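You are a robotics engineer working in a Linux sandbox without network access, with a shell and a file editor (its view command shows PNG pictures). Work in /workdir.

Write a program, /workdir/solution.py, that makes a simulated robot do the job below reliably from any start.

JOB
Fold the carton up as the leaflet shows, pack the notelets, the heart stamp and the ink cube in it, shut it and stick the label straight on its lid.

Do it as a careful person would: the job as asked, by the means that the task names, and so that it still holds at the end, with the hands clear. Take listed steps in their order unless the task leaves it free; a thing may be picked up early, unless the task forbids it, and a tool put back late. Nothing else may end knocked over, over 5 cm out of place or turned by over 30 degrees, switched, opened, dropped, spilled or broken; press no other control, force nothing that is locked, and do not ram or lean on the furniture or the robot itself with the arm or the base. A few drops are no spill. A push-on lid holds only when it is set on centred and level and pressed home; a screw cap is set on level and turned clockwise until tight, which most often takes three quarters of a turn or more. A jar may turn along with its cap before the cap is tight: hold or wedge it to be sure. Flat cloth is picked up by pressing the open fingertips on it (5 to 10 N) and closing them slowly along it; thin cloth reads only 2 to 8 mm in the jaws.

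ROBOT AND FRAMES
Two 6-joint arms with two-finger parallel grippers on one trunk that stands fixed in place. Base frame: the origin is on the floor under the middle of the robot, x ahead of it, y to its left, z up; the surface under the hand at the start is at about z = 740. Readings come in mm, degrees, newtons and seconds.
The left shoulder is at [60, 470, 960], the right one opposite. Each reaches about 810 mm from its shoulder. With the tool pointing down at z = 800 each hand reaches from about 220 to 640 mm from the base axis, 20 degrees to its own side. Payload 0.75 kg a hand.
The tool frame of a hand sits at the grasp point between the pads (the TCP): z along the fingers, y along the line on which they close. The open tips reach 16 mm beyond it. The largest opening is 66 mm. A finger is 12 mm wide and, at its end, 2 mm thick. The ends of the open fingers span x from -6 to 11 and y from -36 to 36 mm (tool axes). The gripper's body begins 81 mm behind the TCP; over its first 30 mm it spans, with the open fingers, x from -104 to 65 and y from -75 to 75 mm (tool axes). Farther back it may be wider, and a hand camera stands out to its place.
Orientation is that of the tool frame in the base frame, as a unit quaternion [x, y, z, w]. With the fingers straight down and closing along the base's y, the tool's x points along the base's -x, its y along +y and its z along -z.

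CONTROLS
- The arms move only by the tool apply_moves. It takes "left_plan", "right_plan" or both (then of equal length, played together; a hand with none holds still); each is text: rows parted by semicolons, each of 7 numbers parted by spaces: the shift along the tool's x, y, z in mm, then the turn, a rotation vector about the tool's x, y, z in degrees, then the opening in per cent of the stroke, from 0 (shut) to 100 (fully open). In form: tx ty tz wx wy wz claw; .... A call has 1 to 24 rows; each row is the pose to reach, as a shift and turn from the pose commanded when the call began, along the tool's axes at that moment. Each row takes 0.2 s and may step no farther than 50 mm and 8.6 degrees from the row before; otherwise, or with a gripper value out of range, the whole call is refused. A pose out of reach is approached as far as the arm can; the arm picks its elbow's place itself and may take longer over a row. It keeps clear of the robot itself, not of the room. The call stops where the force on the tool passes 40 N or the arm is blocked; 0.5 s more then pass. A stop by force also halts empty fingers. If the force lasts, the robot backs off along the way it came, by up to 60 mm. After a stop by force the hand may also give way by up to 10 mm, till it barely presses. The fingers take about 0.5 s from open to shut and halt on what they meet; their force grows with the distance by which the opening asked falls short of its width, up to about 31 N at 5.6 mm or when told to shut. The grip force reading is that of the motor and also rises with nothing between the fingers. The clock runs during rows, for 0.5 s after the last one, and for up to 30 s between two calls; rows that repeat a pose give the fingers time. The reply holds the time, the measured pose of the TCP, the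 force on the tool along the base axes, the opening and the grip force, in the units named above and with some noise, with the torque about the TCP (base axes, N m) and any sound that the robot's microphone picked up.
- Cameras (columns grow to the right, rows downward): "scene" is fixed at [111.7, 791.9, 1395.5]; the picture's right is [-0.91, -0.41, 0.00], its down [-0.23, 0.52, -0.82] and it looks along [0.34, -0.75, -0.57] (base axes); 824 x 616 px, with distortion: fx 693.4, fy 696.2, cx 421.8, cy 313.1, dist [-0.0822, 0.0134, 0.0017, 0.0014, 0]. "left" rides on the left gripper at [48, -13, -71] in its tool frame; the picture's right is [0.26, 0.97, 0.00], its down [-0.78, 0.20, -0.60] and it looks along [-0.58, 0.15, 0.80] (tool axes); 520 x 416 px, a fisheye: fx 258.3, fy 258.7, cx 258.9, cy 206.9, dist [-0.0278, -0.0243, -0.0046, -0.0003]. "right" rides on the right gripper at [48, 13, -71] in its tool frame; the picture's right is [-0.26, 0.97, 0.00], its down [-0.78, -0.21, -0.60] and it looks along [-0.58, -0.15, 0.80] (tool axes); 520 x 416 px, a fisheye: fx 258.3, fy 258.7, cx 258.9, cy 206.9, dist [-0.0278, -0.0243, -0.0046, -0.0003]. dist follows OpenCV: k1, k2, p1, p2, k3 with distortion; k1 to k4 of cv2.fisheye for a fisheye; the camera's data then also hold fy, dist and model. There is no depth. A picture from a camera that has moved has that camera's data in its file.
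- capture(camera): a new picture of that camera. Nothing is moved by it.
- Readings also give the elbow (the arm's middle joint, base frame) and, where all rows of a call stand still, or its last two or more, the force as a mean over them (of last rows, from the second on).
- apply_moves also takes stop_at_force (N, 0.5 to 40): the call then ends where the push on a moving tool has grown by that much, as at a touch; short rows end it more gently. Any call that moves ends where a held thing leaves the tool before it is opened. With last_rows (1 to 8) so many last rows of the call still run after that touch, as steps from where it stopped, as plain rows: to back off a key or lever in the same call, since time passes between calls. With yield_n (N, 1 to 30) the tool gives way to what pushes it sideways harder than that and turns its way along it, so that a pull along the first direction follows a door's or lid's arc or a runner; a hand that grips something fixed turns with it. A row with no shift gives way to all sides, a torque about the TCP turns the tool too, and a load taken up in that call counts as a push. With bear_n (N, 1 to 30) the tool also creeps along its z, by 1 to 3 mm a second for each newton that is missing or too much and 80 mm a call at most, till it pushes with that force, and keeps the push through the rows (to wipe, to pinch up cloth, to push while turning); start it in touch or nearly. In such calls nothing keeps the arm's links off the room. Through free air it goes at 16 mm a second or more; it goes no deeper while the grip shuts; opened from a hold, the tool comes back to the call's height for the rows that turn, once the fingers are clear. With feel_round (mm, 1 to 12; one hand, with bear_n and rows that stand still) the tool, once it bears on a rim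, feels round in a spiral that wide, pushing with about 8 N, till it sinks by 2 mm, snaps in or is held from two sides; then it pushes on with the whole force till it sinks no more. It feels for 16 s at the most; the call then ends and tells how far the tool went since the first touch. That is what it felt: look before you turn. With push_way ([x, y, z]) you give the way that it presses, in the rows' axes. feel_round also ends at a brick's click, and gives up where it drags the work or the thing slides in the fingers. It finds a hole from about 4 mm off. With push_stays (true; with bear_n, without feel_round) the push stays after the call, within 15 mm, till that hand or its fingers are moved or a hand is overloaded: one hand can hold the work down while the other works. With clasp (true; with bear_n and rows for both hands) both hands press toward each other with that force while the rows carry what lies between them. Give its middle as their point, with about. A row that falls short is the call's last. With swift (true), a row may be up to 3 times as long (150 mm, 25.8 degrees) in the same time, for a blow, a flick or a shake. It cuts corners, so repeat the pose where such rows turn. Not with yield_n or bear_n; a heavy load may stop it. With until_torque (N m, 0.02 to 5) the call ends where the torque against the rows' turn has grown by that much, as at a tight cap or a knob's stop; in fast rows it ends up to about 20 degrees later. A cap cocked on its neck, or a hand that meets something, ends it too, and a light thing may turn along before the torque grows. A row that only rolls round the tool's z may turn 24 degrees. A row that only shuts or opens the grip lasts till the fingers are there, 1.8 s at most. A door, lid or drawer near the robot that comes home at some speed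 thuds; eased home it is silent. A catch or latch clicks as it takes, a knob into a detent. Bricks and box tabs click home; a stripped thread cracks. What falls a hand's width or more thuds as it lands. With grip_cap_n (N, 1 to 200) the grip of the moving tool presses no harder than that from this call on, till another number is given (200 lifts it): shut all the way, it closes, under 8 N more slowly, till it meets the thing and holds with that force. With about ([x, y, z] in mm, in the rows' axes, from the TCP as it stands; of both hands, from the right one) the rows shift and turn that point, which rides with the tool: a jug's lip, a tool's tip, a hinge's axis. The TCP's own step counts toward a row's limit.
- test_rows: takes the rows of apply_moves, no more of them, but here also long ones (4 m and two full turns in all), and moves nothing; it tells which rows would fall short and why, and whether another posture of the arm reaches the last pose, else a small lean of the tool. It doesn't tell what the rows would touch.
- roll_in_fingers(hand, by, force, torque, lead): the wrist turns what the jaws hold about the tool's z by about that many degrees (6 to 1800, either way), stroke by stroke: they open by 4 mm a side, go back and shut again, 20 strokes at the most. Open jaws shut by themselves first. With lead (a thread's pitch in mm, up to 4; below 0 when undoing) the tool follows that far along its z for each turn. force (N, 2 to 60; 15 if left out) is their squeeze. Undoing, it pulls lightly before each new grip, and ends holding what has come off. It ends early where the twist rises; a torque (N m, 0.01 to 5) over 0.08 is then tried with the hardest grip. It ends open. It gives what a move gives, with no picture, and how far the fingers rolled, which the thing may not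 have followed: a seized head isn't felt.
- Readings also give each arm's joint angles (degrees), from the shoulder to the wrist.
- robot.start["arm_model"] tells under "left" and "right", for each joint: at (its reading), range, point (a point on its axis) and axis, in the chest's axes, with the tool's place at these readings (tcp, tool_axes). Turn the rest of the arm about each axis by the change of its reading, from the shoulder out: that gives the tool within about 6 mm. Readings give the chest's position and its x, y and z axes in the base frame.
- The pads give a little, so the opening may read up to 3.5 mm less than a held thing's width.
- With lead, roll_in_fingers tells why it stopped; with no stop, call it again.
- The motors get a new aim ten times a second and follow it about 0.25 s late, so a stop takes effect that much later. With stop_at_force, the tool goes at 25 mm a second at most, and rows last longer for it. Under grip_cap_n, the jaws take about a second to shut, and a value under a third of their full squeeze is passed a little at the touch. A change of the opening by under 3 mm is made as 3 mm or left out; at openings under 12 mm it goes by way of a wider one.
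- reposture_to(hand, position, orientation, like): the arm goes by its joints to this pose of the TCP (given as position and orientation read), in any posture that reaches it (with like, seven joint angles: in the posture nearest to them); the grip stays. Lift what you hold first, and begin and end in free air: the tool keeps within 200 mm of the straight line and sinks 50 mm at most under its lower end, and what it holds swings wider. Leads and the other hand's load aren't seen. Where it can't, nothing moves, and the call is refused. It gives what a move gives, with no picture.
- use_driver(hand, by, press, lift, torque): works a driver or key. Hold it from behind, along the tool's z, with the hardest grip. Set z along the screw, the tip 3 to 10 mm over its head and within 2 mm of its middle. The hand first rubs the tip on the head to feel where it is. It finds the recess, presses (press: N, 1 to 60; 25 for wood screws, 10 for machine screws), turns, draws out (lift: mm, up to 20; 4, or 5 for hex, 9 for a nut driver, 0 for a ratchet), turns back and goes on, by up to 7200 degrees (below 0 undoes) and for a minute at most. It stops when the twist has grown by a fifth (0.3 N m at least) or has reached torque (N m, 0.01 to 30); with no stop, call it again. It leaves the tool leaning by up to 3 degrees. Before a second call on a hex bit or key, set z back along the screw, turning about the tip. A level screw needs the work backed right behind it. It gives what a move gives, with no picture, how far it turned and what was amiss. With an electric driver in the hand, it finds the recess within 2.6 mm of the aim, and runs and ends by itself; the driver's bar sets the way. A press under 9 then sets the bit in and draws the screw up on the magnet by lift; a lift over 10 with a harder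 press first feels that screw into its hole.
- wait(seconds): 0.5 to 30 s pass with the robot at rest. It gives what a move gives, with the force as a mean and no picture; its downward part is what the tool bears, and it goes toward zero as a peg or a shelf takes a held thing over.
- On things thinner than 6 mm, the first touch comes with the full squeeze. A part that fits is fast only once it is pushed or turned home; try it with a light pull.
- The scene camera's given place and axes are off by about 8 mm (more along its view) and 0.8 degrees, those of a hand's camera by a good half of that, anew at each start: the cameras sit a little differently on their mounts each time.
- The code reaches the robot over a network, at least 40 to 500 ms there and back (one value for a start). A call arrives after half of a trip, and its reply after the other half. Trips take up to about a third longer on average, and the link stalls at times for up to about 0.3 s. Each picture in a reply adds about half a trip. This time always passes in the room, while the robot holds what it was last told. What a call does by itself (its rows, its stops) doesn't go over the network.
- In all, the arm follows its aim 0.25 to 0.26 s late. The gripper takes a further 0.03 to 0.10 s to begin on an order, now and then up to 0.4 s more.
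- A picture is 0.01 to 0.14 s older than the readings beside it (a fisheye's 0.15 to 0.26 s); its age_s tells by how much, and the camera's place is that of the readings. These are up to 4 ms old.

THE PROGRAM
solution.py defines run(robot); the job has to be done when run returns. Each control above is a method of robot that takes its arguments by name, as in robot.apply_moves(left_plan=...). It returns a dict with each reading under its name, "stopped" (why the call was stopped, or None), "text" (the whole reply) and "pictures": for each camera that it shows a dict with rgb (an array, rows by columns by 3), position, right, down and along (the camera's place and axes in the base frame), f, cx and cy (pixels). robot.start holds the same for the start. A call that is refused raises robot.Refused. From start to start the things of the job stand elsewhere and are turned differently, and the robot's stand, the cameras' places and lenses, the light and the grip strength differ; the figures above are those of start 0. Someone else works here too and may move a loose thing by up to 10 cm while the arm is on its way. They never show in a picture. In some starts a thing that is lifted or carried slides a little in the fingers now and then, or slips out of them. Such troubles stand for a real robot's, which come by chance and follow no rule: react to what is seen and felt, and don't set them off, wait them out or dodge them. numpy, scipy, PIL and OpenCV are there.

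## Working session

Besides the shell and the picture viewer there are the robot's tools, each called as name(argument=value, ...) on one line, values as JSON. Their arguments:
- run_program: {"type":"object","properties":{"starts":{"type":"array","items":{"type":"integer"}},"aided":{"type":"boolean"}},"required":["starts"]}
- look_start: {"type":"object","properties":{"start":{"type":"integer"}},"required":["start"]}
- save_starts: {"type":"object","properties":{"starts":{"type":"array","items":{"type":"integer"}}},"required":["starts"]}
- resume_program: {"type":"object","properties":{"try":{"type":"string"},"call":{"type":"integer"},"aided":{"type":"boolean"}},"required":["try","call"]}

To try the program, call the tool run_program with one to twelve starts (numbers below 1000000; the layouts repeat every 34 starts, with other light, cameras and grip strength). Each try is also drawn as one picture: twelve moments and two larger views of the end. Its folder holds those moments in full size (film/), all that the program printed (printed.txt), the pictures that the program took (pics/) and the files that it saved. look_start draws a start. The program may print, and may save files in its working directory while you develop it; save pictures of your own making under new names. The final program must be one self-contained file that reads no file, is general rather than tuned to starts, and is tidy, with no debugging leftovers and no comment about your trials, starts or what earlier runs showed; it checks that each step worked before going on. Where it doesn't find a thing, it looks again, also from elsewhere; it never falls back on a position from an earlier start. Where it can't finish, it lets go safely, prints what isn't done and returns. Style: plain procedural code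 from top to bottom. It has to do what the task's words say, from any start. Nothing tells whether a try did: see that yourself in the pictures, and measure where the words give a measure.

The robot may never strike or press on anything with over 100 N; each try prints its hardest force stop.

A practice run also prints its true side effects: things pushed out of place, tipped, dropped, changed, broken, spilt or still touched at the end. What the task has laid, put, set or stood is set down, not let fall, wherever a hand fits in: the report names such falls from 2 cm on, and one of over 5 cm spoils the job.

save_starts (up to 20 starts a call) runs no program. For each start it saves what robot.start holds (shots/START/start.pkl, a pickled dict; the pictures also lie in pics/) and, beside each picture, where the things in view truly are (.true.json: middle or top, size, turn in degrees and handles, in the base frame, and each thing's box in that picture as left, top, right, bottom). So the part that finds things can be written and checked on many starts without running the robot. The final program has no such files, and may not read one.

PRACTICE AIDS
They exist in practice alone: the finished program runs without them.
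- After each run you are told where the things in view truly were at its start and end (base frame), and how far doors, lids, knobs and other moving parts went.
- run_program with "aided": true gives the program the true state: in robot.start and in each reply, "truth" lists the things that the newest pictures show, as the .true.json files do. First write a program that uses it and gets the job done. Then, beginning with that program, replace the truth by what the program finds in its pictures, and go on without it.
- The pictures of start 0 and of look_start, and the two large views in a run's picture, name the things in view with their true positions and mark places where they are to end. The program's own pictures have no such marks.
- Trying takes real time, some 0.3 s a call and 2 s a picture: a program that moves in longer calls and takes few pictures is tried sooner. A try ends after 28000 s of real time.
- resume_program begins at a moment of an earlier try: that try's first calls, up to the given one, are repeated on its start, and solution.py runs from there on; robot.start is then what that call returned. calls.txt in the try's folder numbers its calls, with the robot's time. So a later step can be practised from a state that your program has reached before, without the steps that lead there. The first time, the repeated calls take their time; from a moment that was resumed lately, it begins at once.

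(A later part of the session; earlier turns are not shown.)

```bash
cd /workdir/f; cat g.py
```

```text
# ---------------------------------------------------------------- bending panels

def chain(name):
    """The hinges from the base out to a panel."""
    return [] if name == 'base' else chain(PANELS[name][0]) + [name]


def angles_of(name):
    return tuple(S['angles'][hinge] for hinge in chain(name))


def clamped(grip, mark, width=0):
    """The pose that clamps a panel. A grip is (hand, panel, u, v on the blank); a mark is the hinges' angles and the hand's slant."""
    h, name, u, v = grip
    s = SIDE[h]
    R, t = fold(dict(zip(chain(name), mark)))[name]
    tool = R @ axes(-rot('z', s * mark[-1]) @ np.r_[PANELS[name][2], 0], [0, 0, s])
    return at(*(R @ [s * u, v, 0] + t), tool, width / 0.66, TIP - [0, s * max(width, CARD) / 2, 0])


def bend_path(grip, marks):
    start = opened(clamped(grip, marks[0]), 36)
    return [back(start, 50), start] + sweep(clamped, grip, marks, 30)


def clamp(grip, mark, width, force):
    """Come in over a panel's free edge and shut the fingers on it."""
    h, pose = grip[0], opened(clamped(grip, mark), width)
    travel(h, back(pose, 50))
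    go(h, pose, step=18, rest=0)
    go(h, opened(pose, 0), rest=3, grip_cap_n=force)


def close_under(grip, mark):
    """Shut the fingers on a panel while the one under it stays where it is."""
    follow({grip[0]: [clamped(grip, mark, width) for width in (32, 24, 16, 8, 0)]}, rest=3, grip_cap_n=14)


def let_go(grip, mark, width, distance=50):
    h, pose = grip[0], opened(clamped(grip, mark), width)
    S['angles'].update(zip(chain(grip[1]), mark))
    go(h, pose, rest=2, grip_cap_n=200)
    go(h, back(pose, distance), rest=0)


def overbend(grip, marks, seconds, **options):
    """Swing a clamped panel to the last mark but one, give the crease time, and let it go at the last."""
    follow({grip[0]: sweep(clamped, grip, marks[:-1], 7)}, rest=0, **options)
    wait(seconds)
    follow({grip[0]: sweep(clamped, grip, marks[-2:], 8)})
    let_go(grip, marks[-1], 20)


def pinch_path(h, edge, v, roll):
    s = SIDE[h]
    return [finger_at(s * (edge + 5), v, 0, tilt(0, 0, -90), [s, 0, 0], 66), finger_at(s * (edge - 57), v, 0, tilt(-s * roll, 0, -90), [-s, 0, 0], 66)]


def pinch(h, edge, v, roll, lean):
    """Catch a flat flap's edge with the outer fingertip and bend the flap up by rolling the hand about the inner one."""
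    s, R = SIDE[h], tilt(SIDE[h] * lean, 0, -90)
    start, inward = finger_at(s * (edge + 5), v, 0, R, [s, 0, 0], 66), [-s, 0, 0]
    travel(h, back(start, 0, 70))
    go(h, back(start, 0, 7), step=30, rest=0)
    go(h, start, step=3.6, push={h: ([0, 0, -9], TIP)}, rest=0)
    press(h, [0, 0, -18], pad(R, inward, 24), (0.75, 1))
    send({h: [opened(S['command'][h], 42)] * 5}, grip_cap_n=11)
    width, S['joints'][h] = opening(h) + 1, read_joints(h)
    pivot, R = pad(R, inward, width), frame(S['place'])[1].T @ now(h)[1]
    spot, rolled = local(h, pivot), R
    if width > 50:
        path = [at(*spot, rot('y', -s * roll * t) @ R, 42 / 0.66, pad(R, inward, width - 3 * t * t)) for t in np.arange(1, 6) / 5]
        follow({h: path}, push={h: ([0, 0, -18], pivot)}, rest=0)
        rolled = rot('y', -s * roll) @ R
        if opening(h) > 46:
            wait(3)
    ends = [(4, rolled, min(100, (opening(h) + 3) / 0.66)), (8, rolled, 100), (50, rolled, 100), (80, R, 100)]
    go(h, *[at(*(spot + [0, 0, z]), tool, grip, pivot) for z, tool, grip in ends], turn=7, rest=0, grip_cap_n=200)


def lift_edge(h, names, edge, v, roll):
    """Pinch a flat flap until its edge stands high enough for a finger to get under it."""
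    for lean in (2.0, 2.6, 1.5, 3.2, 2.0):
        if sum(S['angles'][name] for name in names) > 10:
            return
        pinch(h, edge, v, roll, lean)
        S['angles'][names[-1]] += 12
        observe(h, None)
    raise Failed('the edge of the %s does not come up' % names[-1])


# ---------------------------------------------------------------- the front and back walls

WALLS = {'front': (93, -71, [(0, 55, -10), (60, 42, -35), (90, 10, -62), (124, -5, -62), (82, 0, -75)]),
         'back': (99, 71, [(0, 55, 20), (50, 45, 42), (85, 15, 60), (104, 0, 60), (62, 0, 56)])}


def wall_plan(h, wall):
    """The grip on a wall's ear, the marks that raise the wall by it, and the way of the finger that scoops the ear up."""
    u, v, marks = WALLS[wall]
    grip = (h, '%s %s ear' % (h, wall), u, v)
    end = clamped(grip, marks[0], 40)
    R = frame(S['place'])[1].T @ end[1]
    return grip, marks, [finger_at(SIDE[h] * u, v * 72 / 71, z, R, [0, 0, -1], 40) for u, z in ((125, 60), (122, 4.5), (106, 4))] + [end]


def wall_paths(h, wall):
    grip, marks, scoop = wall_plan(h, wall)
    return [pinch_path(h, 114.5, grip[3] * 66 / 71, 32), scoop + sweep(clamped, grip, marks, 30) + [back(clamped(grip, marks[-1], 20), 50)]]


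def raise_wall(wall):
    h = prepare(HANDS, lambda h: wall_paths(h, wall), on_flap)
    ear = '%s %s ear' % (h, wall)
    S['unsure'] = {wall: (0, 90), ear: (-10, 45)}
    for _ in range(3):
        observe(h)
        if S['angles'][wall] > 40:
            return
        lift_edge(h, [ear], 114.5, WALLS[wall][1] * 66 / 71, 32)
        grip, marks, scoop = wall_plan(h, wall)
        travel(h, scoop[0])
        go(h, scoop[1], step=25, rest=0)
        go(h, *scoop[2:], step=6, rest=0)
        close_under(grip, marks[0])
        follow({h: sweep(clamped, grip, marks[:3], 6)}, rest=0)
        overbend(grip, marks[2:], 5, grip_cap_n=200)
        S['angles'].update({wall: marks[-1][0] - 8, ear: 8})
    raise Failed('the %s wall does not stay up' % wall)


def back_plan(h, goal=157):
    marks = [angles_of('lid'), (90, 0), (125, -35), (goal, 90 - goal), (102, -34), (92, -35)]
    return (h, 'lid', 48, 142), [mark + (-48,) for mark in marks]


def set_back_wall():
    """Press the back wall far over by the lid, so that it springs back to upright."""
    h = prepare(HANDS, lambda h: [bend_path(*back_plan(h))], on_flap)
    S['unsure'] = {'back': (30, 110), 'lid': (-50, 20), 'left back ear': (-30, 20), 'right back ear': (-30, 20)}
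    for goal in (157, 161, 165):
        observe(h)
        if S['angles']['back'] > 82:
            return
        grip, marks = back_plan(h, goal)
        clamp(grip, marks[0], 46, 200)
        follow({h: sweep(clamped, grip, marks[:2], 6)}, rest=0)
        press(h, [0, 0, -6])
        top, force = local(h)[2], 12
        follow({h: sweep(clamped, grip, marks[1:3], 8)}, rest=0, push={h: ([0, 0, -7], TIP)})
        follow({h: sweep(clamped, grip, marks[2:4], 8)}, push={h: ([0, 0, -force], TIP)})
        for _ in range(3):
            angle = 180 - np.degrees(np.arcsin(np.clip(1 - (top - local(h)[2]) / 50, 0, 1)))
            force += np.clip(0.9 * (goal - angle), -5, 6)
            follow({h: [aim(h) + (0,)] * 4}, push={h: ([0, 0, -force], TIP)})
        follow({h: sweep(clamped, grip, marks[3:5], 9)})
        let_go(grip, marks[5], 46, 70)
        S['angles'].update({'back': 89, 'left back ear': -15, 'right back ear': -15})
    raise Failed('the back wall does not stay upright')


def on_front(h, mark):
    """The shut fingertips on the outer face of the front wall, at the wall's angle."""
    R, t = fold({'front': mark[0]})['front']
    return at(*(R @ [SIDE[h] * 30, -84, -1.5] + t), tilt(SIDE[h] * 15, -14, own(h)), 0)


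def set_front_wall():
    """Press the front wall far over with a fingertip, so that it springs back to upright."""
    h = prepare(HANDS, lambda h: [sweep(on_front, h, [[20], [153]], 30)], on_flap)
    S['unsure'] = {'front': (40, 110), 'left front ear': (-30, 20), 'right front ear': (-30, 20)}
    for goal in (153, 157, 161):
        observe(h)
        start, M = S['angles']['front'] - 24, frame(S['place'])[1]
        if S['angles']['front'] > 82:
            return
        travel(h, back(on_front(h, [start]), 0, 60))
        go(h, on_front(h, [start]), step=20, rest=0)
        follow({h: sweep(on_front, h, [[start], [125]], 9)}, push={h: (M @ [0, 1.5, 0], TIP)}, rest=0)
        way, force = M @ unit([0, 0.45, -1.9]), 9
        follow({h: sweep(on_front, h, [[125], [goal]], 7.5)}, push={h: (force * way, TIP)})
        for _ in range(2):
            _, v, z = local(h)
            force += np.clip(0.9 * (goal - 1 - np.degrees(np.arctan2(z - CARD / 2, -46 - v))), -5, 6)
            follow({h: [aim(h) + (0,)] * 4}, push={h: (force * way, TIP)})
        follow({h: sweep(on_front, h, [[goal], [68]], 11)}, rest=0)
        go(h, back(aim(h), 0, 30), rest=0)
        S['angles'].update({'front': 89, 'left front ear': -15, 'right front ear': -15})
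    raise Failed('the front wall does not stay upright')


# ---------------------------------------------------------------- the ears, the wings and the tuck flap

def flap_plan(h, name):
    """The grip on a flap and the marks that bend it far enough to stay folded."""
    *parents, angle = start = angles_of(name)
    if name == 'tuck':
        wall = parents[0]
        return (h, name, 28, 208), [mark + (-22,) for mark in (start, (wall, -35, max(angle, 55)), (wall, -75, 115), (wall, -48, 66))]
    if name.endswith('wing'):
        first = start + (np.interp(parents[1], [-40, 0], [45, 70]),)
        return (h, name, 97, 152), [first] + [(parents[0], 0, a, 73) for a in (max(angle, 30), 148, 90)]
    grip, first, later = ((h, name, 101, 69), 56, 73) if 'back' in name else ((h, name, 99, -69), -83, -83)
    return grip, [start + (first,)] + [(90, a, later) for a in (max(angle, 45), 150, 92)]


def fold_flap(name):
    hands, ear = HANDS if name == 'tuck' else name.split()[:1], name.endswith('ear')
    h = prepare(hands, lambda h: [bend_path(*flap_plan(h, name))], on_flap if ear else on_side)
    S['unsure'] = {name: (-35, 110)} if ear else {'lid': (-55, 15), name: (-15, 100)}
    for _ in range(3):
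        observe(h)
        if S['angles'][name] > (48 if name == 'tuck' else 70):
            return
        grip, marks = flap_plan(h, name)
        clamp(grip, marks[0], 30 if ear else 38, 14)
        overbend(grip, marks, 4)
        S['angles'].update({name: 62, 'lid': -37} if name == 'tuck' else {name: 85})
    raise Failed('the %s does not stay folded' % name)


# ---------------------------------------------------------------- the side walls

def side_plan(h):
    """The grip on a side flap, the marks that raise it, and the way of the finger that curls its end up."""
    s, grip = SIDE[h], (h, h + ' inner', 156, 0)
    marks = [(8, 11, 48, 0), (45, 8, 22, 0), (93, 3, 4, 0), (41, 3, 6, 0)]
    way = [(192, 60, 8), (192, 12, 8), (189, 2, 9), (177, 2, 9), (166, 20, 12), (151, 36, 16), (143, 39, 19)]
    return grip, marks, [finger_at(s * u, 0, z, tilt(s * lean, 0, -90), [s, 0, 0], 40) for u, z, lean in way] + [clamped(grip, marks[0], 40)]


def side_paths(h):
    grip, marks, curl = side_plan(h)
    return [pinch_path(h, 181, 6, 28), curl + sweep(clamped, grip, marks, 30) + [back(clamped(grip, marks[-1], 20), 50)]]


def raise_side(h):
    prepare([h], side_paths, on_base)
    S['unsure'] = {h + ' outer': (0, 70), h + ' inner': (0, 45)}
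    for _ in range(3):
        observe(h, front_view)
        if S['angles'][h + ' outer'] > 28:
            return
        lift_edge(h, chain(h + ' inner'), 181, 6, 28)
        grip, marks, curl = side_plan(h)
        travel(h, curl[0])
        go(h, curl[1], step=25, rest=0)
        go(h, *curl[2:], step=6, rest=0)
        close_under(grip, marks[0])
        overbend(grip, marks, 3)
    raise Failed('the %s side does not stay up' % h)


def on_inner(h, mark, off=0):
    """The inner fingertip on the outer face of an inner wall. A mark is the side's two angles, the lean, the opening and how far out it touches."""
    s, (outer, inner, lean, width, out) = SIDE[h], mark
    R, t = fold({h + ' outer': outer, h + ' top': inner / 2, h + ' inner': inner / 2})[h + ' inner']
    tool = tilt(s * lean, -8, -90)
    return at(*(R @ [s * (130.6 + out), 0, -off] + t), tool, width / 0.66, pad(tool, [-s, 0, 0], width + np.interp(outer + inner, [150, 190], [4, 0])))


def roll_marks(h):
    outer, top, inner = angles_of(h + ' inner')
    inner += top
    marks = [(88, 40, 25, 38, 26), (90, 90, 22, 39, 29), (90, 113, 18, 36, 33), (90, 145, 12, 27, 32), (90, 160, 6, 19, 30)]
    if inner < 35:
        return [(outer, inner, 32, 38, 26)] + marks
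    return [(outer, inner, 26, 44, 28), (90, max(inner, 90), 20, 38, 31)] + [mark for mark in marks[2:] if mark[1] > inner + 10]


def roll_path(h):
    marks = roll_marks(h)
    start = on_inner(h, marks[0], 16)
    return [back(start, 15, 40), start] + sweep(on_inner, h, marks, 11)


def latch(h):
    """Squeeze a rolled side wall flat while easing it up, then press it down until its tabs click."""
    s, R, z = SIDE[h], tilt(0, -8, -90), 21
    go(h, at(s * 69.5, 0, z, R, 15 / 0.66), step=4)
    for width in (11.8, 8.6, 5.2):
        for _ in range(4):
            z += 2
            follow({h: [at(s * (76.6 - max(width, 6) / 2), 0, z - d, R, width / 0.66) for d in (2, 1, 0)]}, push={h: ([0, 0, 5], TIP)})
            if opening(h) < max(width + 1.5, 6.2):
                break
    pose, S['joints'][h] = opened(now(h), 2.9), read_joints(h)
    follow({h: [pose]}, rest=3)
    for depth in (3, 6, 9, 12, 15):
        follow({h: [back(pose, 0, d - depth) for d in (1.5, 0)]}, push={h: ([0, 0, -14], TIP)})
        if S['clicked']:
            break
    press(h, [0, 0, 0])


def roll_side(h):
    prepare([h], lambda h: [roll_path(h)], on_base)
    S['unsure'] = {h + ' outer': (20, 95), h + ' inner': (-40, 100)}
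    for _ in range(3):
        observe(h, front_view)
        outer, top, inner = angles_of(h + ' inner')
        if outer > 80 and top + inner > 150:
            S['angles'].update(dict.fromkeys(chain(h + ' inner'), 90))
            return
        path = roll_path(h)
        travel(h, path[0])
        go(h, path[1], step=15, rest=0)
        follow({h: path[2:]}, rest=0)
        S['clicked'] = False
        for _ in range(3):
            if not S['clicked']:
                latch(h)
        send({h: [opened(S['command'][h], 40)] * 3})
        go(h, back(now(h), 55), rest=0)
        S['angles'].update(zip(chain(h + ' inner'), (90, 90, 90) if S['clicked'] else (60, 50, 50)))
    raise Failed('the %s inner wall does not click home' % h)


# ---------------------------------------------------------------- packing

SLOTS = {'left': (-26, 4), 'back': (26, 20.5), 'front': (26, -18.5)}
PADS = TIP - [0, 0, 7]


def view_thing(h, name):
    """Find a thing anew and look at it from close by."""
    if name not in S['things']:
        search(name)
    x, y, z = S['things'][name][0]
    for lean in (0, 15, 30):
        pose = over(x - 25, y, z - TABLE + 85, tilt(0, -lean, -90))
        if is_free(h, pose):
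            travel(h, pose)
            spot_again(h, name)
            return
    raise Failed('the %s is out of reach' % name)


def slot_of(name):
    """The notelets lie on the left; of the two cubes, the one that is farther off goes to the back."""
    if name == 'notelets':
< truncated lines 344-367 >
...alls[:, 3]).min() - 2,
               (walls.query(inside[:, :3])[0] - inside[:, 3]).min())
    return 20 * np.exp(-max(ease, -30) / 3) + style[0] / 20 + abs(q[0] - postures(h, *put[:2])[0]).max() / 100


def take(h, name):
    view_thing(h, name)
    turns = (0, 180) if name == 'notelets' else (0, 90, 180, 270)
    costs = {style: grasp_cost(h, name, style) for style in product(range(0, 36, 5), (-90, 90), turns)}
    style = arrange(costs, lambda style: [(h, [back(put_pose(name, style), 62), put_pose(name, style)])], costs.get)
    travel(h, back(take_pose(name, style), 0, 45))
    if spot_again(h, name) > 12:
        raise Failed('the %s has been moved' % name)
    style = min([style[:2] + (turn,) for turn in turns], key=lambda style: np.linalg.norm(take_pose(name, style)[1] - aim(h)[1]))
    pose = take_pose(name, style)
    go(h, back(pose, 0, 25), pose, step=15)
    settle(h, 1.5, 2)
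    go(h, opened(pose, 0), rest=4, grip_cap_n=20)
    if not -5 < opening(h) - SIZE[name][0] < 3:
        raise Failed('the %s is not well between the fingers' % name)
    S['load'][h] = name, style, pose
    del S['things'][name]
    go(h, back(pose, 0, 40)[:2], step=15, rest=0)


def still_held(h, name):
    if opening(h) < SIZE[name][0] - 8 or S['reply'][h + '_grip_force'] < 5:
        del S['load'][h]
        raise Failed('the %s has slipped out of the fingers' % name)


def pack(name, h='right'):
    release()
    visit(OTHER[h], parked(OTHER[h]))
    if h not in S['load']:
        take(h, name)
    still_held(h, name)
    style, size = S['load'][h][1], SIZE[name]
    for _ in range(3):
        travel(h, back(put_pose(name, style), 62)[:2])
        still_held(h, name)
        if observe(OTHER[h]) < 8:
            break
    pose = put_pose(name, style)
    go(h, back(pose, 62)[:2])
    settle(h, 1, 3)
    pose = (pose[0] - slid(h, name, style),) + pose[1:]
    go(h, back(pose, 50)[:2], pose[:2], step=12)
    still_held(h, name)
    go(h, pose, rest=2, grip_cap_n=200)
    del S['load'][h]
    go(h, back(pose, 65), step=15, rest=0)
    middle = at(*slot_of(name), 0, np.eye(3), point=np.zeros(3))[0][:2]
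    spot, likeness = find_top(look(h), name, TABLE + CARD + size[2], middle - 45, middle + 45)
    if likeness < 0.65 or np.linalg.norm(spot[:2] - middle) > 15:
        raise Failed('the %s does not lie in its place in the carton' % name)
    S['packed'].append(name)


def slid(h, name, style):
    """How far the thing in the fingers sits to the side of where it was gripped."""
    p, R = now(h)
    top = p + R @ PADS + [0, 0, SIZE[name][2] - 12]
    spot, likeness = find_top(look(h), name, top[2], top[:2] - 40, top[:2] + 40)
    shift = np.r_[spot[:2] - top[:2], 0]
    return shift - R[:, 1] * (shift @ R[:, 1]) if likeness > 0.65 and np.linalg.norm(shift) < 16 else np.zeros(3)


def pack_cubes():
    cubes = [name for name in ('heart stamp', 'ink cube') if name not in S['packed']]
    shoulder = S['model']['right']['point'][1]
    return sorted(cubes, key=lambda name: -np.linalg.norm(S['things'][name][0] - shoulder))


# ---------------------------------------------------------------- shutting the lid

def lid_way(angle):
    return np.array([np.sin(np.radians(angle)), -np.cos(np.radians(angle))])


def fork(h, mark):
    """The rear fingertip on the lid's outer face. A mark is the lid's angle, the touch's distance from its end, the lean and the opening."""
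    lid, distance, lean, width = mark
    v, z = np.array([46, 51.75]) - 89.5 * lid_way(lid) + distance * lid_way(max(lid, lean)) + 0.8 * lid_way(max(lid, lean) + 90)
    return finger_at(SIDE[h] * 15, v, z, rot('x', lean) @ tilt(SIDE[h] * 12, 0, own(h)), [0, 1, 0], width)


def vee(h, mark):
    """One fingertip on the lid and one on the tuck flap. A mark is the two angles and the two distances from their crease."""
    lid, tuck, a, b = mark
    d = a * lid_way(lid) + 0.8 * lid_way(lid + 90) - b * lid_way(lid + tuck - 180) - 0.8 * lid_way(lid + tuck - 270)
    return fork(h, (lid, a, np.degrees(np.arctan2(d[1], d[0])), np.linalg.norm(d)))


def shut_paths(h):
    """The way to behind the lid, on to where the tuck flap is folded under, down into the carton, and the last push."""
    lid = min(S['angles']['lid'], -14)
    p, R, grip = fork(h, (lid, 16, 2, 66))
    start = (p + frame(S['place'])[1] @ [0, 9, 0], R, grip)
    return [[back(start, 0, 65), start],
            sweep(fork, h, [(lid, 16, 2, 66), (-12, 16, 0, 66), (16, 12, -12, 66), (16, 12, -31, 66)], 6.5) + [fork(h, (16, 12, -31, 36))] * 2
            + sweep(vee, h, [(16, 60, 12, 29), (17, 95, 20, 27), (18, 126, 28, 27)], 9.5),
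            sweep(vee, h, [(18, 126, 28, 27), (42, 126, 28, 27), (60, 124, 29, 26), (67, 118, 31, 25), (73, 108, 34, 21)], 4.5),
            sweep(fork, h, [(73, 34, 20, 34), (76, 35, 18, 50)], 6) + sweep(fork, h, [(76, 35, 18, 50), (91, 35, 15, 50)], 3.2)]


def shut_lid():
    if S['angles']['lid'] < 20:
        h = prepare(HANDS, lambda h: [sum(shut_paths(h), [])[::2]], on_side)
        S['unsure'] = {'lid': (-55, 0), 'tuck': (35, 90)}
        observe(h)
        behind, under, down, home = shut_paths(h)
        travel(h, behind[0])
        go(h, behind[1], step=18, rest=0)
        follow({h: under})
        S['angles'].update(lid=18, tuck=126)
        release()
        follow({h: down}, rest=0)
        follow({h: home}, rest=2, push={h: ([0, 0, -6], TIP)})
        wait(3)
        S['angles'].update(lid=90, tuck=90)
        press(h, [0, 0, 2])
        follow({h: [back(now(h), 0, z) + (S['grip'][h],) for z in (5, 12, 30, 60)]}, rest=0)
    S['unsure'] = {'lid': (25, 92)}
    for h in HANDS:
        observe(h)
        if S['angles']['lid'] > 77:
            S['angles'].update(lid=90, tuck=90)
            return
    raise Failed('the lid does not stay shut')


# ---------------------------------------------------------------- the label

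LID_TOP, LABEL_SPOT, HANGS = 50.5, (22, 0), 57   # the label stands out of the fingers by HANGS
LABEL_STYLES = list(product((55, 62), (0, -12, 12, -24, 24, -32), (180, 0)))


def jaw(site, mark):
    """The lower fingertip at a mark (along the label, up, opening). A site is an origin, the label's axes and a style: slope, slant, camera side."""
    (origin, M, (slope, slant, side)), (along, up, width) = site, mark
    R = M @ rot('x', 90 - slope) @ rot('y', -slant) @ tilt(0, 0, side)
    return origin + M @ [0, along, up] - R @ pad(R, -M[:, 1], width), R, width / 0.66


def feeder_site(style):
    centre, M, _ = S['things']['label']
    return centre - 35 * M[:, 1], M, style


def lid_site(style, aside=0):
    origin, M = frame(S['place'])
    return origin + M @ [LABEL_SPOT[0] + aside, LABEL_SPOT[1] + 35, LID_TOP], M, style


def lay_pose(site, mark):
    """The label's far end at the site while the fingers sink; a mark is the slope of the label's chord and the length that stands out."""
    chord = mark[1] * (1 - np.radians(min(site[2][0] - mark[0], 42)) ** 2 / 10)
    return jaw(site, (-chord * np.cos(np.radians(mark[0])), chord * np.sin(np.radians(mark[0])), 0))


def free_pose(site, hangs, up, width):
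    """The upper finger presses the label's near end on, so that the lower one can open away from its glue."""
    along = 25 - 0.945 * hangs - width * np.sin(np.radians(98))
    return jaw(site[:2] + ((98,) + site[2][1:],), (along, up - width * np.cos(np.radians(98)), width))


def lay_path(style):
    site = lid_site(style)
    return [back(lay_pose(site, (style[0], HANGS)), 0, 40), lay_pose(site, (7, HANGS)), free_pose(site, HANGS, 0, 24), free_pose(site, HANGS, 30, 44)]


def peel_cost(h, style):
    path = [jaw(feeder_site(style), mark) for mark in [(-8, 35, 30), (-6, -7, 30), (10, 3, 0), (32, 80, 0)]]
    balls = np.vstack([hand_at(h, pose) for pose in path])
    gaps = np.min([box_gap(balls[:, :3], *thing) for key, thing in S['things'].items() if key not in ('label', 'feeder')], 0) - balls[:, 3]
    ease = min(joint_ease([(h, path)], S['place'][None])[0], gaps.min() - 4)
    return 20 * np.exp(-max(ease, -30) / 3) + abs(style[1]) / 12 + (style[0] - 55) / 7


def peel_label(h):
    """Take the label by the end that hangs over the feeder's edge and peel it off."""
    view_thing(h, 'label')
    costs = {style: peel_cost(h, style) for style in LABEL_STYLES}
    style = arrange(costs, lambda style: [(h, lay_path(style))], costs.get)
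    travel(h, jaw(feeder_site(style), (-8, 35, 30)))
    if spot_again(h, 'label') > 12:
        raise Failed('the label has been moved')
    site, before = feeder_site(style), S['things']['label'][0]
    go(h, jaw(site, (-8, 20, 30)), jaw(site, (-6, -7, 30)), step=15)
    settle(h, 0.8, 3)
    go(h, jaw(site, (4.5, -7, 30)), jaw(site, (10, 3, 30)), step=4)
    follow({h: [jaw(site, (10, 3, width)) for width in (24, 18, 12, 6, 0)]}, rest=3, grip_cap_n=200)
    go(h, *[jaw(site, mark) for mark in [(15, 20, 0), (27, 42, 0), (35, 65, 0), (30, 90, 0)]], step=6)
    del S['things']['label']
    S['load'][h] = 'label', style, jaw(site, (10, 3, 0))


def label_in_hand(h, style):
    """Look at the held label with the other hand; returns the style that lays it straight, the fingers' place across it and its free length."""
    p, R = now(h)
    M = R @ (rot('y', -style[1]) @ tilt(0, 0, style[2])).T @ rot('x', -90)
    pic = look(OTHER[h])
    pic['pose'] = M.T @ (pic['pose'][0] - p - R @ TIP), M.T @ pic['pose'][1]
    spot, likeness = find_top(pic, 'label', 0, (-60, -40), (60, 85))
    turn = (spot[3] + 180) % 360 - 180
    if likeness < 0.6 or abs(turn) > 30:
        return None
    aside, along, _ = -rot('z', -turn) @ spot[:3]
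    return (style[0], style[1] + turn, style[2]), aside, 35 - along


def stick_label(h='left'):
    watcher = OTHER[h]
    if h not in S['load']:
        peel_label(h)
    style = S['load'][h][1]
    visit(watcher, at(200, 50, 110, tilt(22, 8, 10), 100))
    for _ in range(3):
        travel(h, lay_path(style)[0])
        if observe(watcher, None) < 8:
            break
    held = label_in_hand(h, style)
    if held is None and any(spot_thing(look(k), 'label') for k in HANDS):
        del S['load'][h]
        raise Failed('the label has stayed on the feeder')
    style, aside, hangs = held or (style, 0, HANGS)
    site = lid_site(style, aside)
    go(h, back(lay_pose(site, (style[0], hangs)), 0, 25), back(lay_pose(site, (style[0], hangs)), 0, 5), step=10)
    settle(h, 0.7, 3)
    del S['load'][h]
    follow({h: sweep(lay_pose, site, [(style[0] + 4, hangs), (7, hangs)], 3.5)})
    follow({h: [jaw(site, (-0.945 * hangs, 6.5, width)) for width in (5, 12, 18, 24)]})
    go(h, free_pose(site, hangs, 3, 24), rest=0, turn=5)
    pushing = {h: ([0, 0, -8], pad(aim(h)[1], site[1][:, 1], 24))}
    follow({h: [free_pose(site, hangs, 0, width) for width in (24, 24, 24, 24, 28, 32, 36, 40, 44)]}, push=pushing, rest=2)
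    go(h, free_pose(site, hangs, 8, 44), step=4, rest=0)
    go(h, free_pose(site, hangs, 40, 44), step=10, rest=0)


def on_label(v, up, width, side):
    return at(LABEL_SPOT[0], LABEL_SPOT[1] + v, LID_TOP - 1.6 + 0.04 * v + up, tilt(0, -8, side), width / 0.66)


def smooth_label():
    """Press the label on all over and check how it lies."""
    h, side = arrange(list(product(HANDS, (-90, 90))), lambda way: [(way[0], [on_label(v, 0, 38, way[1]) for v in (28, -28)])])
    observe(OTHER[h])
    travel(h, on_label(28, 30, 13, side))
    for width, v in product((13, 38), (28, 14, 0, -14, -28)):
        go(h, back(aim(h), 0, 7), on_label(v, 7, width, side), on_label(v, 1, width, side), step=15, rest=0)
        follow({h: [on_label(v, 0, width, side)] * 3}, push={h: ([0, 0, -6], TIP)}, rest=0)
    go(h, on_label(-28, 8, 38, side), on_label(-28, 70, 66, side), rest=0)
    observe(h, front_view)
    origin, M = frame(S['place'])
    spot, likeness = find_top(look(h), 'label', TABLE + LID_TOP, origin[:2] - 110, origin[:2] + 110)
    if likeness < 0.7:
        raise Failed('the label is not seen on the lid')
    turn = (spot[3] - S['place'][2] + 180) % 360 - 180
    if abs(turn) > 5:
        print('The label sits %.0f degrees askew.' % abs(turn))


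# ---------------------------------------------------------------- the job

def back_off():
    """Open the hands that carry nothing and draw both clear of the carton."""
    for h in HANDS:
        if not (S['hold'] and S['hold'][0] == h) and now(h)[0][2] < TABLE + 210:
            press(h, [0, 0, 0])
            pose = now(h) + (S['grip'][h] if h in S['load'] else min(100, opening(h) / 0.66 + 30),)
            follow({h: [pose] * 3})
            for away in (back(pose, 35, 15), back(pose, 0, 40)):
                if posture(h, *away[:2]) is not None:
                    go(h, away, step=12, rest=0)
                    break
    release()


def insist(step, *arguments):
    """Do a step; after a mishap, back off, look again and begin it anew."""
    for attempt in range(5):
        try:
            if attempt:
                back_off()
                if step is not survey:
                    observe('right' if 'left' in S['load'] else 'left')
            step(*arguments)
            S['unsure'] = {}
            return
        except (Failed, S['robot'].Refused) as trouble:
            print('Trouble:', trouble)
    raise Failed('five attempts have failed')


def withdraw():
    """Put back what a hand still carries and take both hands clear."""
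    for h, (_, _, pose) in list(S['load'].items()):
        travel(h, back(pose, 0, 45)[:2])
        go(h, pose[:2], step=12)
        del S['load'][h]
        go(h, opened(pose, 66), back(opened(pose, 66), 0, 60), rest=2)
    back_off()
    for h in HANDS:
        visit(h, view_pose(h, ASIDE))


def pack_cube():
    pack(S['load']['right'][0] if S['load'] else pack_cubes()[0])


def run(robot):
    begin(robot)
    steps = [('finding the things', survey)]
    steps += [('raising the %s wall' % wall, raise_wall, wall) for wall in ('back', 'front')]
    steps += [('setting the back wall upright', set_back_wall), ('setting the front wall upright', set_front_wall)]
    steps += [('folding in the %s %s ear' % key, fold_flap, '%s %s ear' % key) for key in product(HANDS, ('front', 'back'))]
    steps += [('raising the %s side' % h, raise_side, h) for h in ('right', 'left')]
    steps += [('rolling in the %s side' % h, roll_side, h) for h in ('left', 'right')]
    steps += [('folding the ' + name, fold_flap, name) for name in ('right wing', 'left wing', 'tuck')]
    steps += [('packing the notelets', pack, 'notelets'), ('packing the first cube', pack_cube), ('packing the second cube', pack_cube)]
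    steps += [('shutting the lid', shut_lid), ('sticking the label on', stick_label), ('pressing the label down', smooth_label)]
    try:
        while steps:
            insist(*steps[0][1:])
            del steps[0]
    except Failed:
        print('Not done:', '; '.join(step[0] for step in steps))
    try:
        withdraw()
    except (Failed, robot.Refused) as trouble:
        print('The hands could not be taken clear:', trouble)
```

```bash
cd /workdir/f; sed -n 340,372p g.py; cat c.py
```

```text
def slot_of(name):
    """The notelets lie on the left; of the two cubes, the one that is farther off goes to the back."""
    if name == 'notelets':
        return SLOTS['left']
    first = [other for other in S['packed'] if other not in (name, 'notelets')]
    return SLOTS['front' if first else 'back']


def put_pose(name, style):
    return at(*slot_of(name), CARD + 12, tilt(0, -style[0], style[1]), (SIZE[name][0] + 8) / 0.66, PADS)


def take_pose(name, style):
    """A style is the hand's lean and its camera's side in the carton, and how the thing is turned there."""
    centre, R, half = S['things'][name]
    R = R @ rot('z', style[2]) @ tilt(0, -style[0], style[1])
    return centre + [0, 0, 12 - half[2]] - R @ PADS, R, 100


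def grasp_cost(h, name, style):
    take, put = take_pose(name, style), put_pose(name, style)
    balls, inside = hand_at(h, take), hand_at(h, put)
    others = np.min([box_gap(balls[:, :3], *thing) for key, thing in S['things'].items() if key not in (name, 'board')], 0)
    walls = carton_points()
    walls = cKDTree(walls[walls[:, 2] > TABLE + 3])
    q, spare = postures(h, np.array([take[0], back(take, 0, 50)[0]]), np.array([take[1]] * 2))
    ease = min(spare.min() - 1.5, q[:, 4].min() - 8, (np.minimum(others, walls.query(balls[:, :3])[0]) - balls[:, 3]).min() - 2,
               (walls.query(inside[:, :3])[0] - inside[:, 3]).min())
    return 20 * np.exp(-max(ease, -30) / 3) + style[0] / 20 + abs(q[0] - postures(h, *put[:2])[0]).max() / 100


def take(h, name):


# ---------------------------------------------------------------- cameras

def given_pose(pic):
    return np.array(pic['position'], float), Rot.from_matrix(np.transpose([pic['right'], pic['down'], pic['along']])).as_matrix()


def project(pic, points, pose=None):
    """Pixels of base-frame points in a hand camera's fisheye picture."""
    c, R = pose or pic['pose']
    X, k = (points - c) @ R, pic['dist']
    r = np.hypot(X[..., 0], X[..., 1]) + 1e-9
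    t = np.minimum(np.arctan2(r, X[..., 2]), 1.35)
    s = t * (1 + t ** 2 * (k[0] + t ** 2 * (k[1] + t ** 2 * (k[2] + t ** 2 * k[3])))) / r
    return np.stack([pic['f'] * X[..., 0] * s + pic['cx'], pic['fy'] * X[..., 1] * s + pic['cy']], -1)


def on_level(pic, pixels, z):
    """The points at height z that these pixels show."""
    d = (np.asarray(pixels, float) - [pic['cx'], pic['cy']]) / [pic['f'], pic['fy']]
    r, k = np.linalg.norm(d, axis=-1, keepdims=True) + 1e-9, pic['dist']
    angles = np.linspace(0, 1.35, 200)
    t = np.interp(r, angles * np.polyval([k[3], k[2], k[1], k[0], 1], angles ** 2), angles)
    c, R = pic['pose']
    rays = np.concatenate([d / r * np.sin(t), np.cos(t)], -1) @ R.T
    return c + rays * (z - c[2]) / np.minimum(rays[..., 2:], -0.05)


def sample(image, pixels, outside=0):
    pixels = pixels.astype('float32')
    return cv2.remap(image, pixels[..., 0], pixels[..., 1], cv2.INTER_LINEAR, borderValue=outside)


def camera_pose(h, q, offset=None, mount=None):
    p, R = forward(h, q + (S['offset'][h] if offset is None else offset))
    c, Rc = mount or S['mount'][h]
    return p + R @ c, R @ Rc


def look(h):
    """A picture from a hand, once it has come to rest."""
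    wait(0.5)
    pic = dict(S['robot'].capture(camera=h)['pictures'][h], hand=h)
    c, Rc = given_pose(pic)
    c0, R0 = S['given mount'][h]
    R = Rc @ R0.T
    pic['q'] = inverse(h, c - R @ c0, R, S['joints'][h])[0]
    pic['pose'] = camera_pose(h, pic['q'])
    pic['hands'] = np.vstack([body(k, read_joints(k), opening(k) / 0.66) for k in HANDS])
    return shade(pic)


def shade(pic):
    """Add to a picture how pink and how light each pixel is, where it shows card, and where the hands hide the view."""
    r, g, b = cv2.split(cv2.GaussianBlur(pic['rgb'].astype('float32'), (0, 0), 0.7))
    total = r + g + b + 30
    pic['pink'], pic['light'] = (b + 0.35 * r - 1.35 * g) / total, np.log(total)
    wood = (g - b > 0.03 * total) & (total > 220)
    level, bright = (np.median(pic['pink'][wood]), np.median(total[wood])) if wood.sum() > 2000 else (-0.05, 450)
    near = np.zeros(total.shape, 'uint8')
    X = (pic['hands'][:, :3] - pic['pose'][0]) @ pic['pose'][1]
    for pixel, point, radius in zip(project(pic, pic['hands'][:, :3]), X, pic['hands'][:, 3]):
        if point[2] > 0.3 * np.linalg.norm(point):
            cv2.circle(near, tuple(pixel.astype(int).tolist()), int(pic['f'] * (radius + 7) / np.linalg.norm(point)), 1, -1)
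    dark = (total < 0.58 * bright) & ((near > 0) & (r - g < 0.13 * total) | (r - np.minimum(g, b) < 0.05 * total)) | (total < 0.17 * bright)
    dark = cv2.morphologyEx(cv2.medianBlur(dark.astype('uint8'), 5), cv2.MORPH_OPEN, np.ones((5, 5)))
    pic['hidden'] = cv2.dilate(dark, np.ones((3, 3))).astype('float32')
    pic['card'] = ((pic['pink'] > level + 0.055) & (r - g > np.where(r > 248, 8, 0.025 * total))).astype('float32')
    pic['small'] = [cv2.resize(m, None, fx=0.25, fy=0.25, interpolation=cv2.INTER_AREA) for m in (pic['card'] * (1 - pic['hidden']), 1 - pic['hidden'])]
    return pic


# ---------------------------------------------------------------- following the carton in pictures

def line_points(corners, step):
    """Points along the sides of an outline, and the way that each side runs."""
    points, ways = [], []
    corners = np.array(corners, float)
    for a, b in zip(corners, np.roll(corners, -1, 0)):
        length = np.linalg.norm(b - a)
        n = int(round(length / step))
        points += [a + t * (b - a) for t in (np.arange(n) + 0.5) / max(n, 1)]
        ways += [(b - a) / length] * n
    return np.array(points), np.array(ways)


def edge_table():
    """For points on all edges of the flat blank: the place, the edge's way, the panel, and whether it is that panel's crease."""
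    rows = []
    for i, name in enumerate(NAMES):
        for point, way in zip(*line_points(PANELS[name][3], 5)):
            creases = [n for n in NAMES[1:] if name in (n, PANELS[n][0]) and abs((point - PANELS[n][1]) @ PANELS[n][2]) < 0.1
                       and cv2.pointPolygonTest(np.float32(PANELS[n][3]), tuple(point), True) > -0.1]
            if creases in ([], [name]):
                rows.append([*point, CARD / 2, *way, 0, i, len(creases)])
    rows = np.array(rows)
    return rows[:, :3], rows[:, 3:6], rows[:, 6].astype(int), rows[:, 7] > 0


def panel_map():
    """The number of the panel, from 1, at each half millimetre of the flat blank."""
    image = np.zeros((1000, 1000), 'uint8')
    for i, name in enumerate(NAMES):
        cv2.fillPoly(image, [np.round(2 * np.array(PANELS[name][3]) + 500).astype('int32')], i + 1)
    return image


def carried_by(hinge, name):
    return name is not None and (name == hinge or carried_by(hinge, PANELS[name][0]))


NAMES = list(PANELS)
EDGE_POINT, EDGE_WAY, EDGE_PANEL, EDGE_CREASE = edge_table()
PANEL_MAP = panel_map()
CARRIES = np.array([[carried_by(hinge, name) for name in NAMES] for hinge in NAMES])
RINGS = [np.array([(*(a + t * (b - a)), CARD / 2) for a, b in zip(c, np.roll(c, -1, 0)) for t in np.arange(0, 1, 30 / (np.linalg.norm(b - a) + 1))])
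         for c in (np.array(panel[3], float) for panel in PANELS.values())]


def placed(place, angles):
    """The turns and shifts that take each panel from the flat blank to the base frame."""
    origin, M = frame(place)
    turns, shifts = zip(*map(fold(angles).get, NAMES))
    return M @ np.array(turns), np.array(shifts) @ M.T + origin


def cast(eye, points, turns, shifts):
    """For the rays from the eye through the points: how far before each point a panel is met (-inf if none is)."""
    start = np.einsum('pi,pij->pj', eye - shifts, turns)[:, None]
    ways = (points - eye) @ turns
    t = (CARD / 2 - start[..., 2]) / (ways[..., 2] + 1e-9)
    spot = np.clip(2 * (start[..., :2] + t[..., None] * ways[..., :2]) + 500.5, 0, 999).astype(int)
    met = (PANEL_MAP[spot[..., 1], spot[..., 0]] == np.arange(1, len(NAMES) + 1)[:, None]) & (t > 0)
    return np.where(met, 1 - t, -np.inf).max(0) * np.linalg.norm(points - eye, axis=1)


def find_edges(pic, place, angles, reach, panels, rim_only=False):
    """Search across each visible edge of these panels: its number, point, pixel, normal, the edge found (pixels off) and its strength."""
    turns, shifts = placed(place, angles)
    bent = np.array([abs(angles.get(name, 0)) > 30 for name in NAMES])
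    index = np.flatnonzero(panels[EDGE_PANEL] & (bent[EDGE_PANEL] | ~EDGE_CREASE))
    eye, panel = pic['pose'][0], EDGE_PANEL[index]
    points = np.einsum('nij,nj->ni', turns[panel], EDGE_POINT[index]) + shifts[panel]
    ways = np.einsum('nij,nj->ni', turns[panel], EDGE_WAY[index])
    across = np.cross(points - eye, ways)
    slant = np.linalg.norm(across, axis=1, keepdims=True)
    across *= 3 / slant
    seen = (cast(eye, points, turns, shifts) < 2) & (slant[:, 0] > 0.3 * np.linalg.norm(points - eye, axis=1))
    side = np.isfinite(cast(eye, points - across, turns, shifts)) * 1.0 - np.isfinite(cast(eye, points + across, turns, shifts))
    pixels = project(pic, points)
    normals = (project(pic, points + ways) - pixels)[:, ::-1] * [1, -1]
    normals *= np.sign(((project(pic, points + across) - pixels) * normals).sum(1, keepdims=True)) / (np.linalg.norm(normals, axis=1, keepdims=True) + 1e-9)
    s = np.arange(-reach - 3, reach + 3.1, 0.5)
    line = pixels[:, None] + s[:, None] * normals[:, None]
    hidden = cv2.dilate(sample(pic['hidden'], line, 1), np.ones((1, 11)))[:, 6:-6] > 0.2
    fall, step = [cv2.filter2D(sample(pic[key], line), -1, np.r_[np.ones(4), 0, -np.ones(4)][None] / 4)[:, 6:-6] for key in ('pink', 'light')]
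    within = cv2.blur(sample(pic['card'], line), (13, 1))[:, 6:-6] > 0.6
    strength = np.where(side[:, None] != 0, side[:, None] * fall / 0.05, within * abs(step) / 0.14) * ~hidden
    best = (np.tanh(strength / 2) * (1 - 0.4 * (s[6:-6] / reach) ** 2)).argmax(1)
    before, peak, after = [strength[np.arange(len(best)), np.clip(best + k, 0, len(s) - 13)] for k in (-1, 0, 1)]
    off = s[6:-6][best] + 0.5 * np.clip((after - before) / (2 * abs(2 * peak - before - after) + 1e-6), -1, 1)
    keep = seen & ~hidden[:, hidden.shape[1] // 2] & ((side != 0) | (not rim_only))
    return [v[keep] for v in (index, points, pixels, normals, off, np.clip(peak, 0, 1))]


def overlap(pic, place, angles):
    """How well the carton's outline covers the card in a picture, from 0 to 1."""
    card, valid = pic['small']
    drawn, printed = np.zeros((2,) + card.shape, 'uint8')
    for name, ring, R, t in zip(NAMES, RINGS, *placed(place, angles)):
        corners = [np.round(4 * project(pic, ring @ R.T + t) - 6).astype('int32')]
        cv2.fillPoly(drawn, corners, 1, shift=4)
        if name == 'lid' and (pic['pose'][0] - t) @ R[:, 2] < 0:
            cv2.fillPoly(printed, corners, 1, shift=4)
    card, valid = card * (1 - printed), valid * (1 - printed)
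    both = (drawn * card).sum()
    return both / ((drawn * valid).sum() + card.sum() - both + 1)


def search_place(pic, angles, near=None):
    """Find the carton anywhere in a picture; returns its place and how well it fits."""
    count, labels, stats, _ = cv2.connectedComponentsWithStats((pic['small'][0] > 0.5).astype('uint8'))
    if count < 2:
        return None, 0
    spots = on_level(pic, np.argwhere(labels == 1 + stats[1:, 4].argmax())[:, ::-1] * 4 + 1.5, TABLE + 10)[:, :2]
    middle = np.vstack([SKIN[name] @ R.T + t for name, R, t in zip(NAMES, *placed((0, 0, 0), angles))]).mean(0)
    yaws = np.arange(-180, 180, 30) if near is None else near[2] + np.arange(-50, 51, 25)
    guesses = [np.r_[np.median(spots, 0) - (rot('z', yaw) @ middle)[:2], yaw] for yaw in yaws]
    guesses += [] if near is None else [near]
    fits = [minimize(lambda x: -overlap(pic, x, angles), g, method='Nelder-Mead',
                     options=dict(initial_simplex=g + np.vstack([np.zeros(3), np.diag([25, 25, 10])]), xatol=1.5, fatol=1, maxfev=70)) for g in guesses]
    best = min(fits, key=lambda fit: fit.fun)
    return best.x, -best.fun


def fit_carton(pics, place, angles, panels, reaches, loose=()):
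    """Move the place and the hinges' angles until the edges of these panels lie on those in the pictures."""
    x0 = np.r_[place, [angles.get(name, 0.0) for name in NAMES[1:]]]
    x = x0.copy()
    doubt = np.r_[20, 20, 10, [10 if name in loose else 2 if abs(angles.get(name, 0)) > 3 else 0.7 for name in NAMES[1:]]]
    for reach in reaches:
        angles = dict(zip(NAMES[1:], x[3:]))
        turns, shifts = placed(x[:3], angles)
        pivots = np.array([R @ [*PANELS[name][1], CARD / 2] + t for name, R, t in zip(NAMES, turns, shifts)])
        spins = np.array([R @ [PANELS[name][2][1], -PANELS[name][2][0], 0] for name, R in zip(NAMES, turns)])
        spins[0] = 0, 0, 1
        found = []
        for pic in pics:
            index, points, pixels, normals, off, strength = find_edges(pic, x[:3], angles, reach, panels)
            slope = np.stack([((project(pic, points + d) - pixels) * normals).sum(1) for d in np.eye(3)], 1)
            turn = (np.cross(spins[:, None], points - pivots[:, None]) * slope).sum(2) * CARRIES[:, EDGE_PANEL[index]]
            found.append(np.c_[slope[:, :2], np.radians(turn.T), off, strength])
        found = np.vstack(found)
        J, off, strength = found[:, :-2], found[:, -2], found[:, -1]
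        move = np.zeros(len(x))
        for _ in range(5):
            weight = 0.25 * (strength > 0.4) * strength / (1 + ((off - J @ move) / max(1, reach / 3)) ** 2)
            move = np.linalg.solve(J.T * weight @ J + np.diag(doubt ** -2.0), J.T * weight @ off + (x0 - x) / doubt ** 2)
        x += move
    good = (strength > 0.5) & (abs(off) < 2)
    return x[:3], dict(zip(NAMES[1:], x[3:])), good.sum() / max(len(good), 60)


def scan_hinge(pics, place, angles, hinge, low, high):
    """The angle of one hinge, within limits, at which its panels fit the pictures best."""
    def merit(angle):
        trial = {**angles, hinge: angle}
        edges = sum((find_edges(pic, place, trial, 1.5, CARRIES[NAMES.index(hinge)])[5] - 0.7).sum() for pic in pics)
        return edges + 150 * sum(overlap(pic, place, trial) for pic in pics) - abs(angle - angles.get(hinge, 0)) / 15
    return max(np.arange(low, high + 1, 2.5), key=merit)


def track(pics, place, angles, open_hinges):
    """The carton's place and angles from pictures; open_hinges gives limits for the angles that are not known well."""
    firm = ~CARRIES[[NAMES.index(name) for name in open_hinges]].any(0)
    place, angles, _ = fit_carton(pics, place, angles, firm, (12, 8, 4))
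    for name, (low, high) in open_hinges.items():
        angles[name] = scan_hinge(pics, place, angles, name, low, high)
    return fit_carton(pics, place, angles, np.ones(len(NAMES), bool), (7, 5, 3, 3), open_hinges)


def fit_rim(pic, place):
    """Fit the camera's pose to the flat blank's rim and keep the edges found with the picture; True if it fits."""
    origin, M = frame(place)
    for reach in (20, 14, 8, 4, 3):
        _, points, pixels, normals, off, strength = find_edges(pic, place, {}, reach, np.ones(len(NAMES), bool), rim_only=True)
        points, pixels, normals = [v[strength > 0.6] for v in (points + [0, 0, 0.45], pixels + off[:, None] * normals, normals)]
        if len(points) < 70:
            return False
        c, R = pic['pose']

        def misses(x):
            return np.r_[((project(pic, points, (c + x[:3], from_vec(x[3:] / 2) @ R)) - pixels) * normals).sum(1), x * reach * 0.01]
        fit = least_squares(misses, np.zeros(6), loss='cauchy', f_scale=max(0.5, reach / 5))
        pic['pose'] = c + fit.x[:3], from_vec(fit.x[3:] / 2) @ R
    pic['rim'] = ((points - origin) @ M, pixels, normals)
    return np.median(abs(fit.fun[:-6])) < 0.7 and overlap(pic, place, {}) > 0.5


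def calibrate(groups):
    """Fit the joints' offsets and the cameras' mounts to groups (place, pictures) of the flat blank; returns the last place and the misfit."""
    def unpack(x, h):
        c, R = S['given mount'][h]
        x = x[12 * HANDS.index(h):]
        return x[:6], (c + x[6:9], from_vec(x[9:12]) @ R)

    def misses(x):
        out = [x[:24] * np.tile([0.5] * 6 + [0.25] * 3 + [2.0] * 3, 2)]
        for place, (_, pics) in zip(x[24:].reshape(-1, 3), groups):
            origin, M = frame(place)
            for pic in pics:
                local, pixels, normals = pic['rim']
                pose = camera_pose(pic['hand'], pic['q'], *unpack(x, pic['hand']))
                out.append(0.5 * ((project(pic, local @ M.T + origin, pose) - pixels) * normals).sum(1))
        return out
    x = least_squares(lambda x: np.concatenate(misses(x)), np.concatenate([np.zeros(24)] + [place for place, _ in groups]), loss='soft_l1').x
    for h in HANDS:
        S['offset'][h], S['mount'][h] = unpack(x, h)
    return x[-3:], max(2 * np.median(abs(pixels)) for pixels in misses(x)[1:])
```

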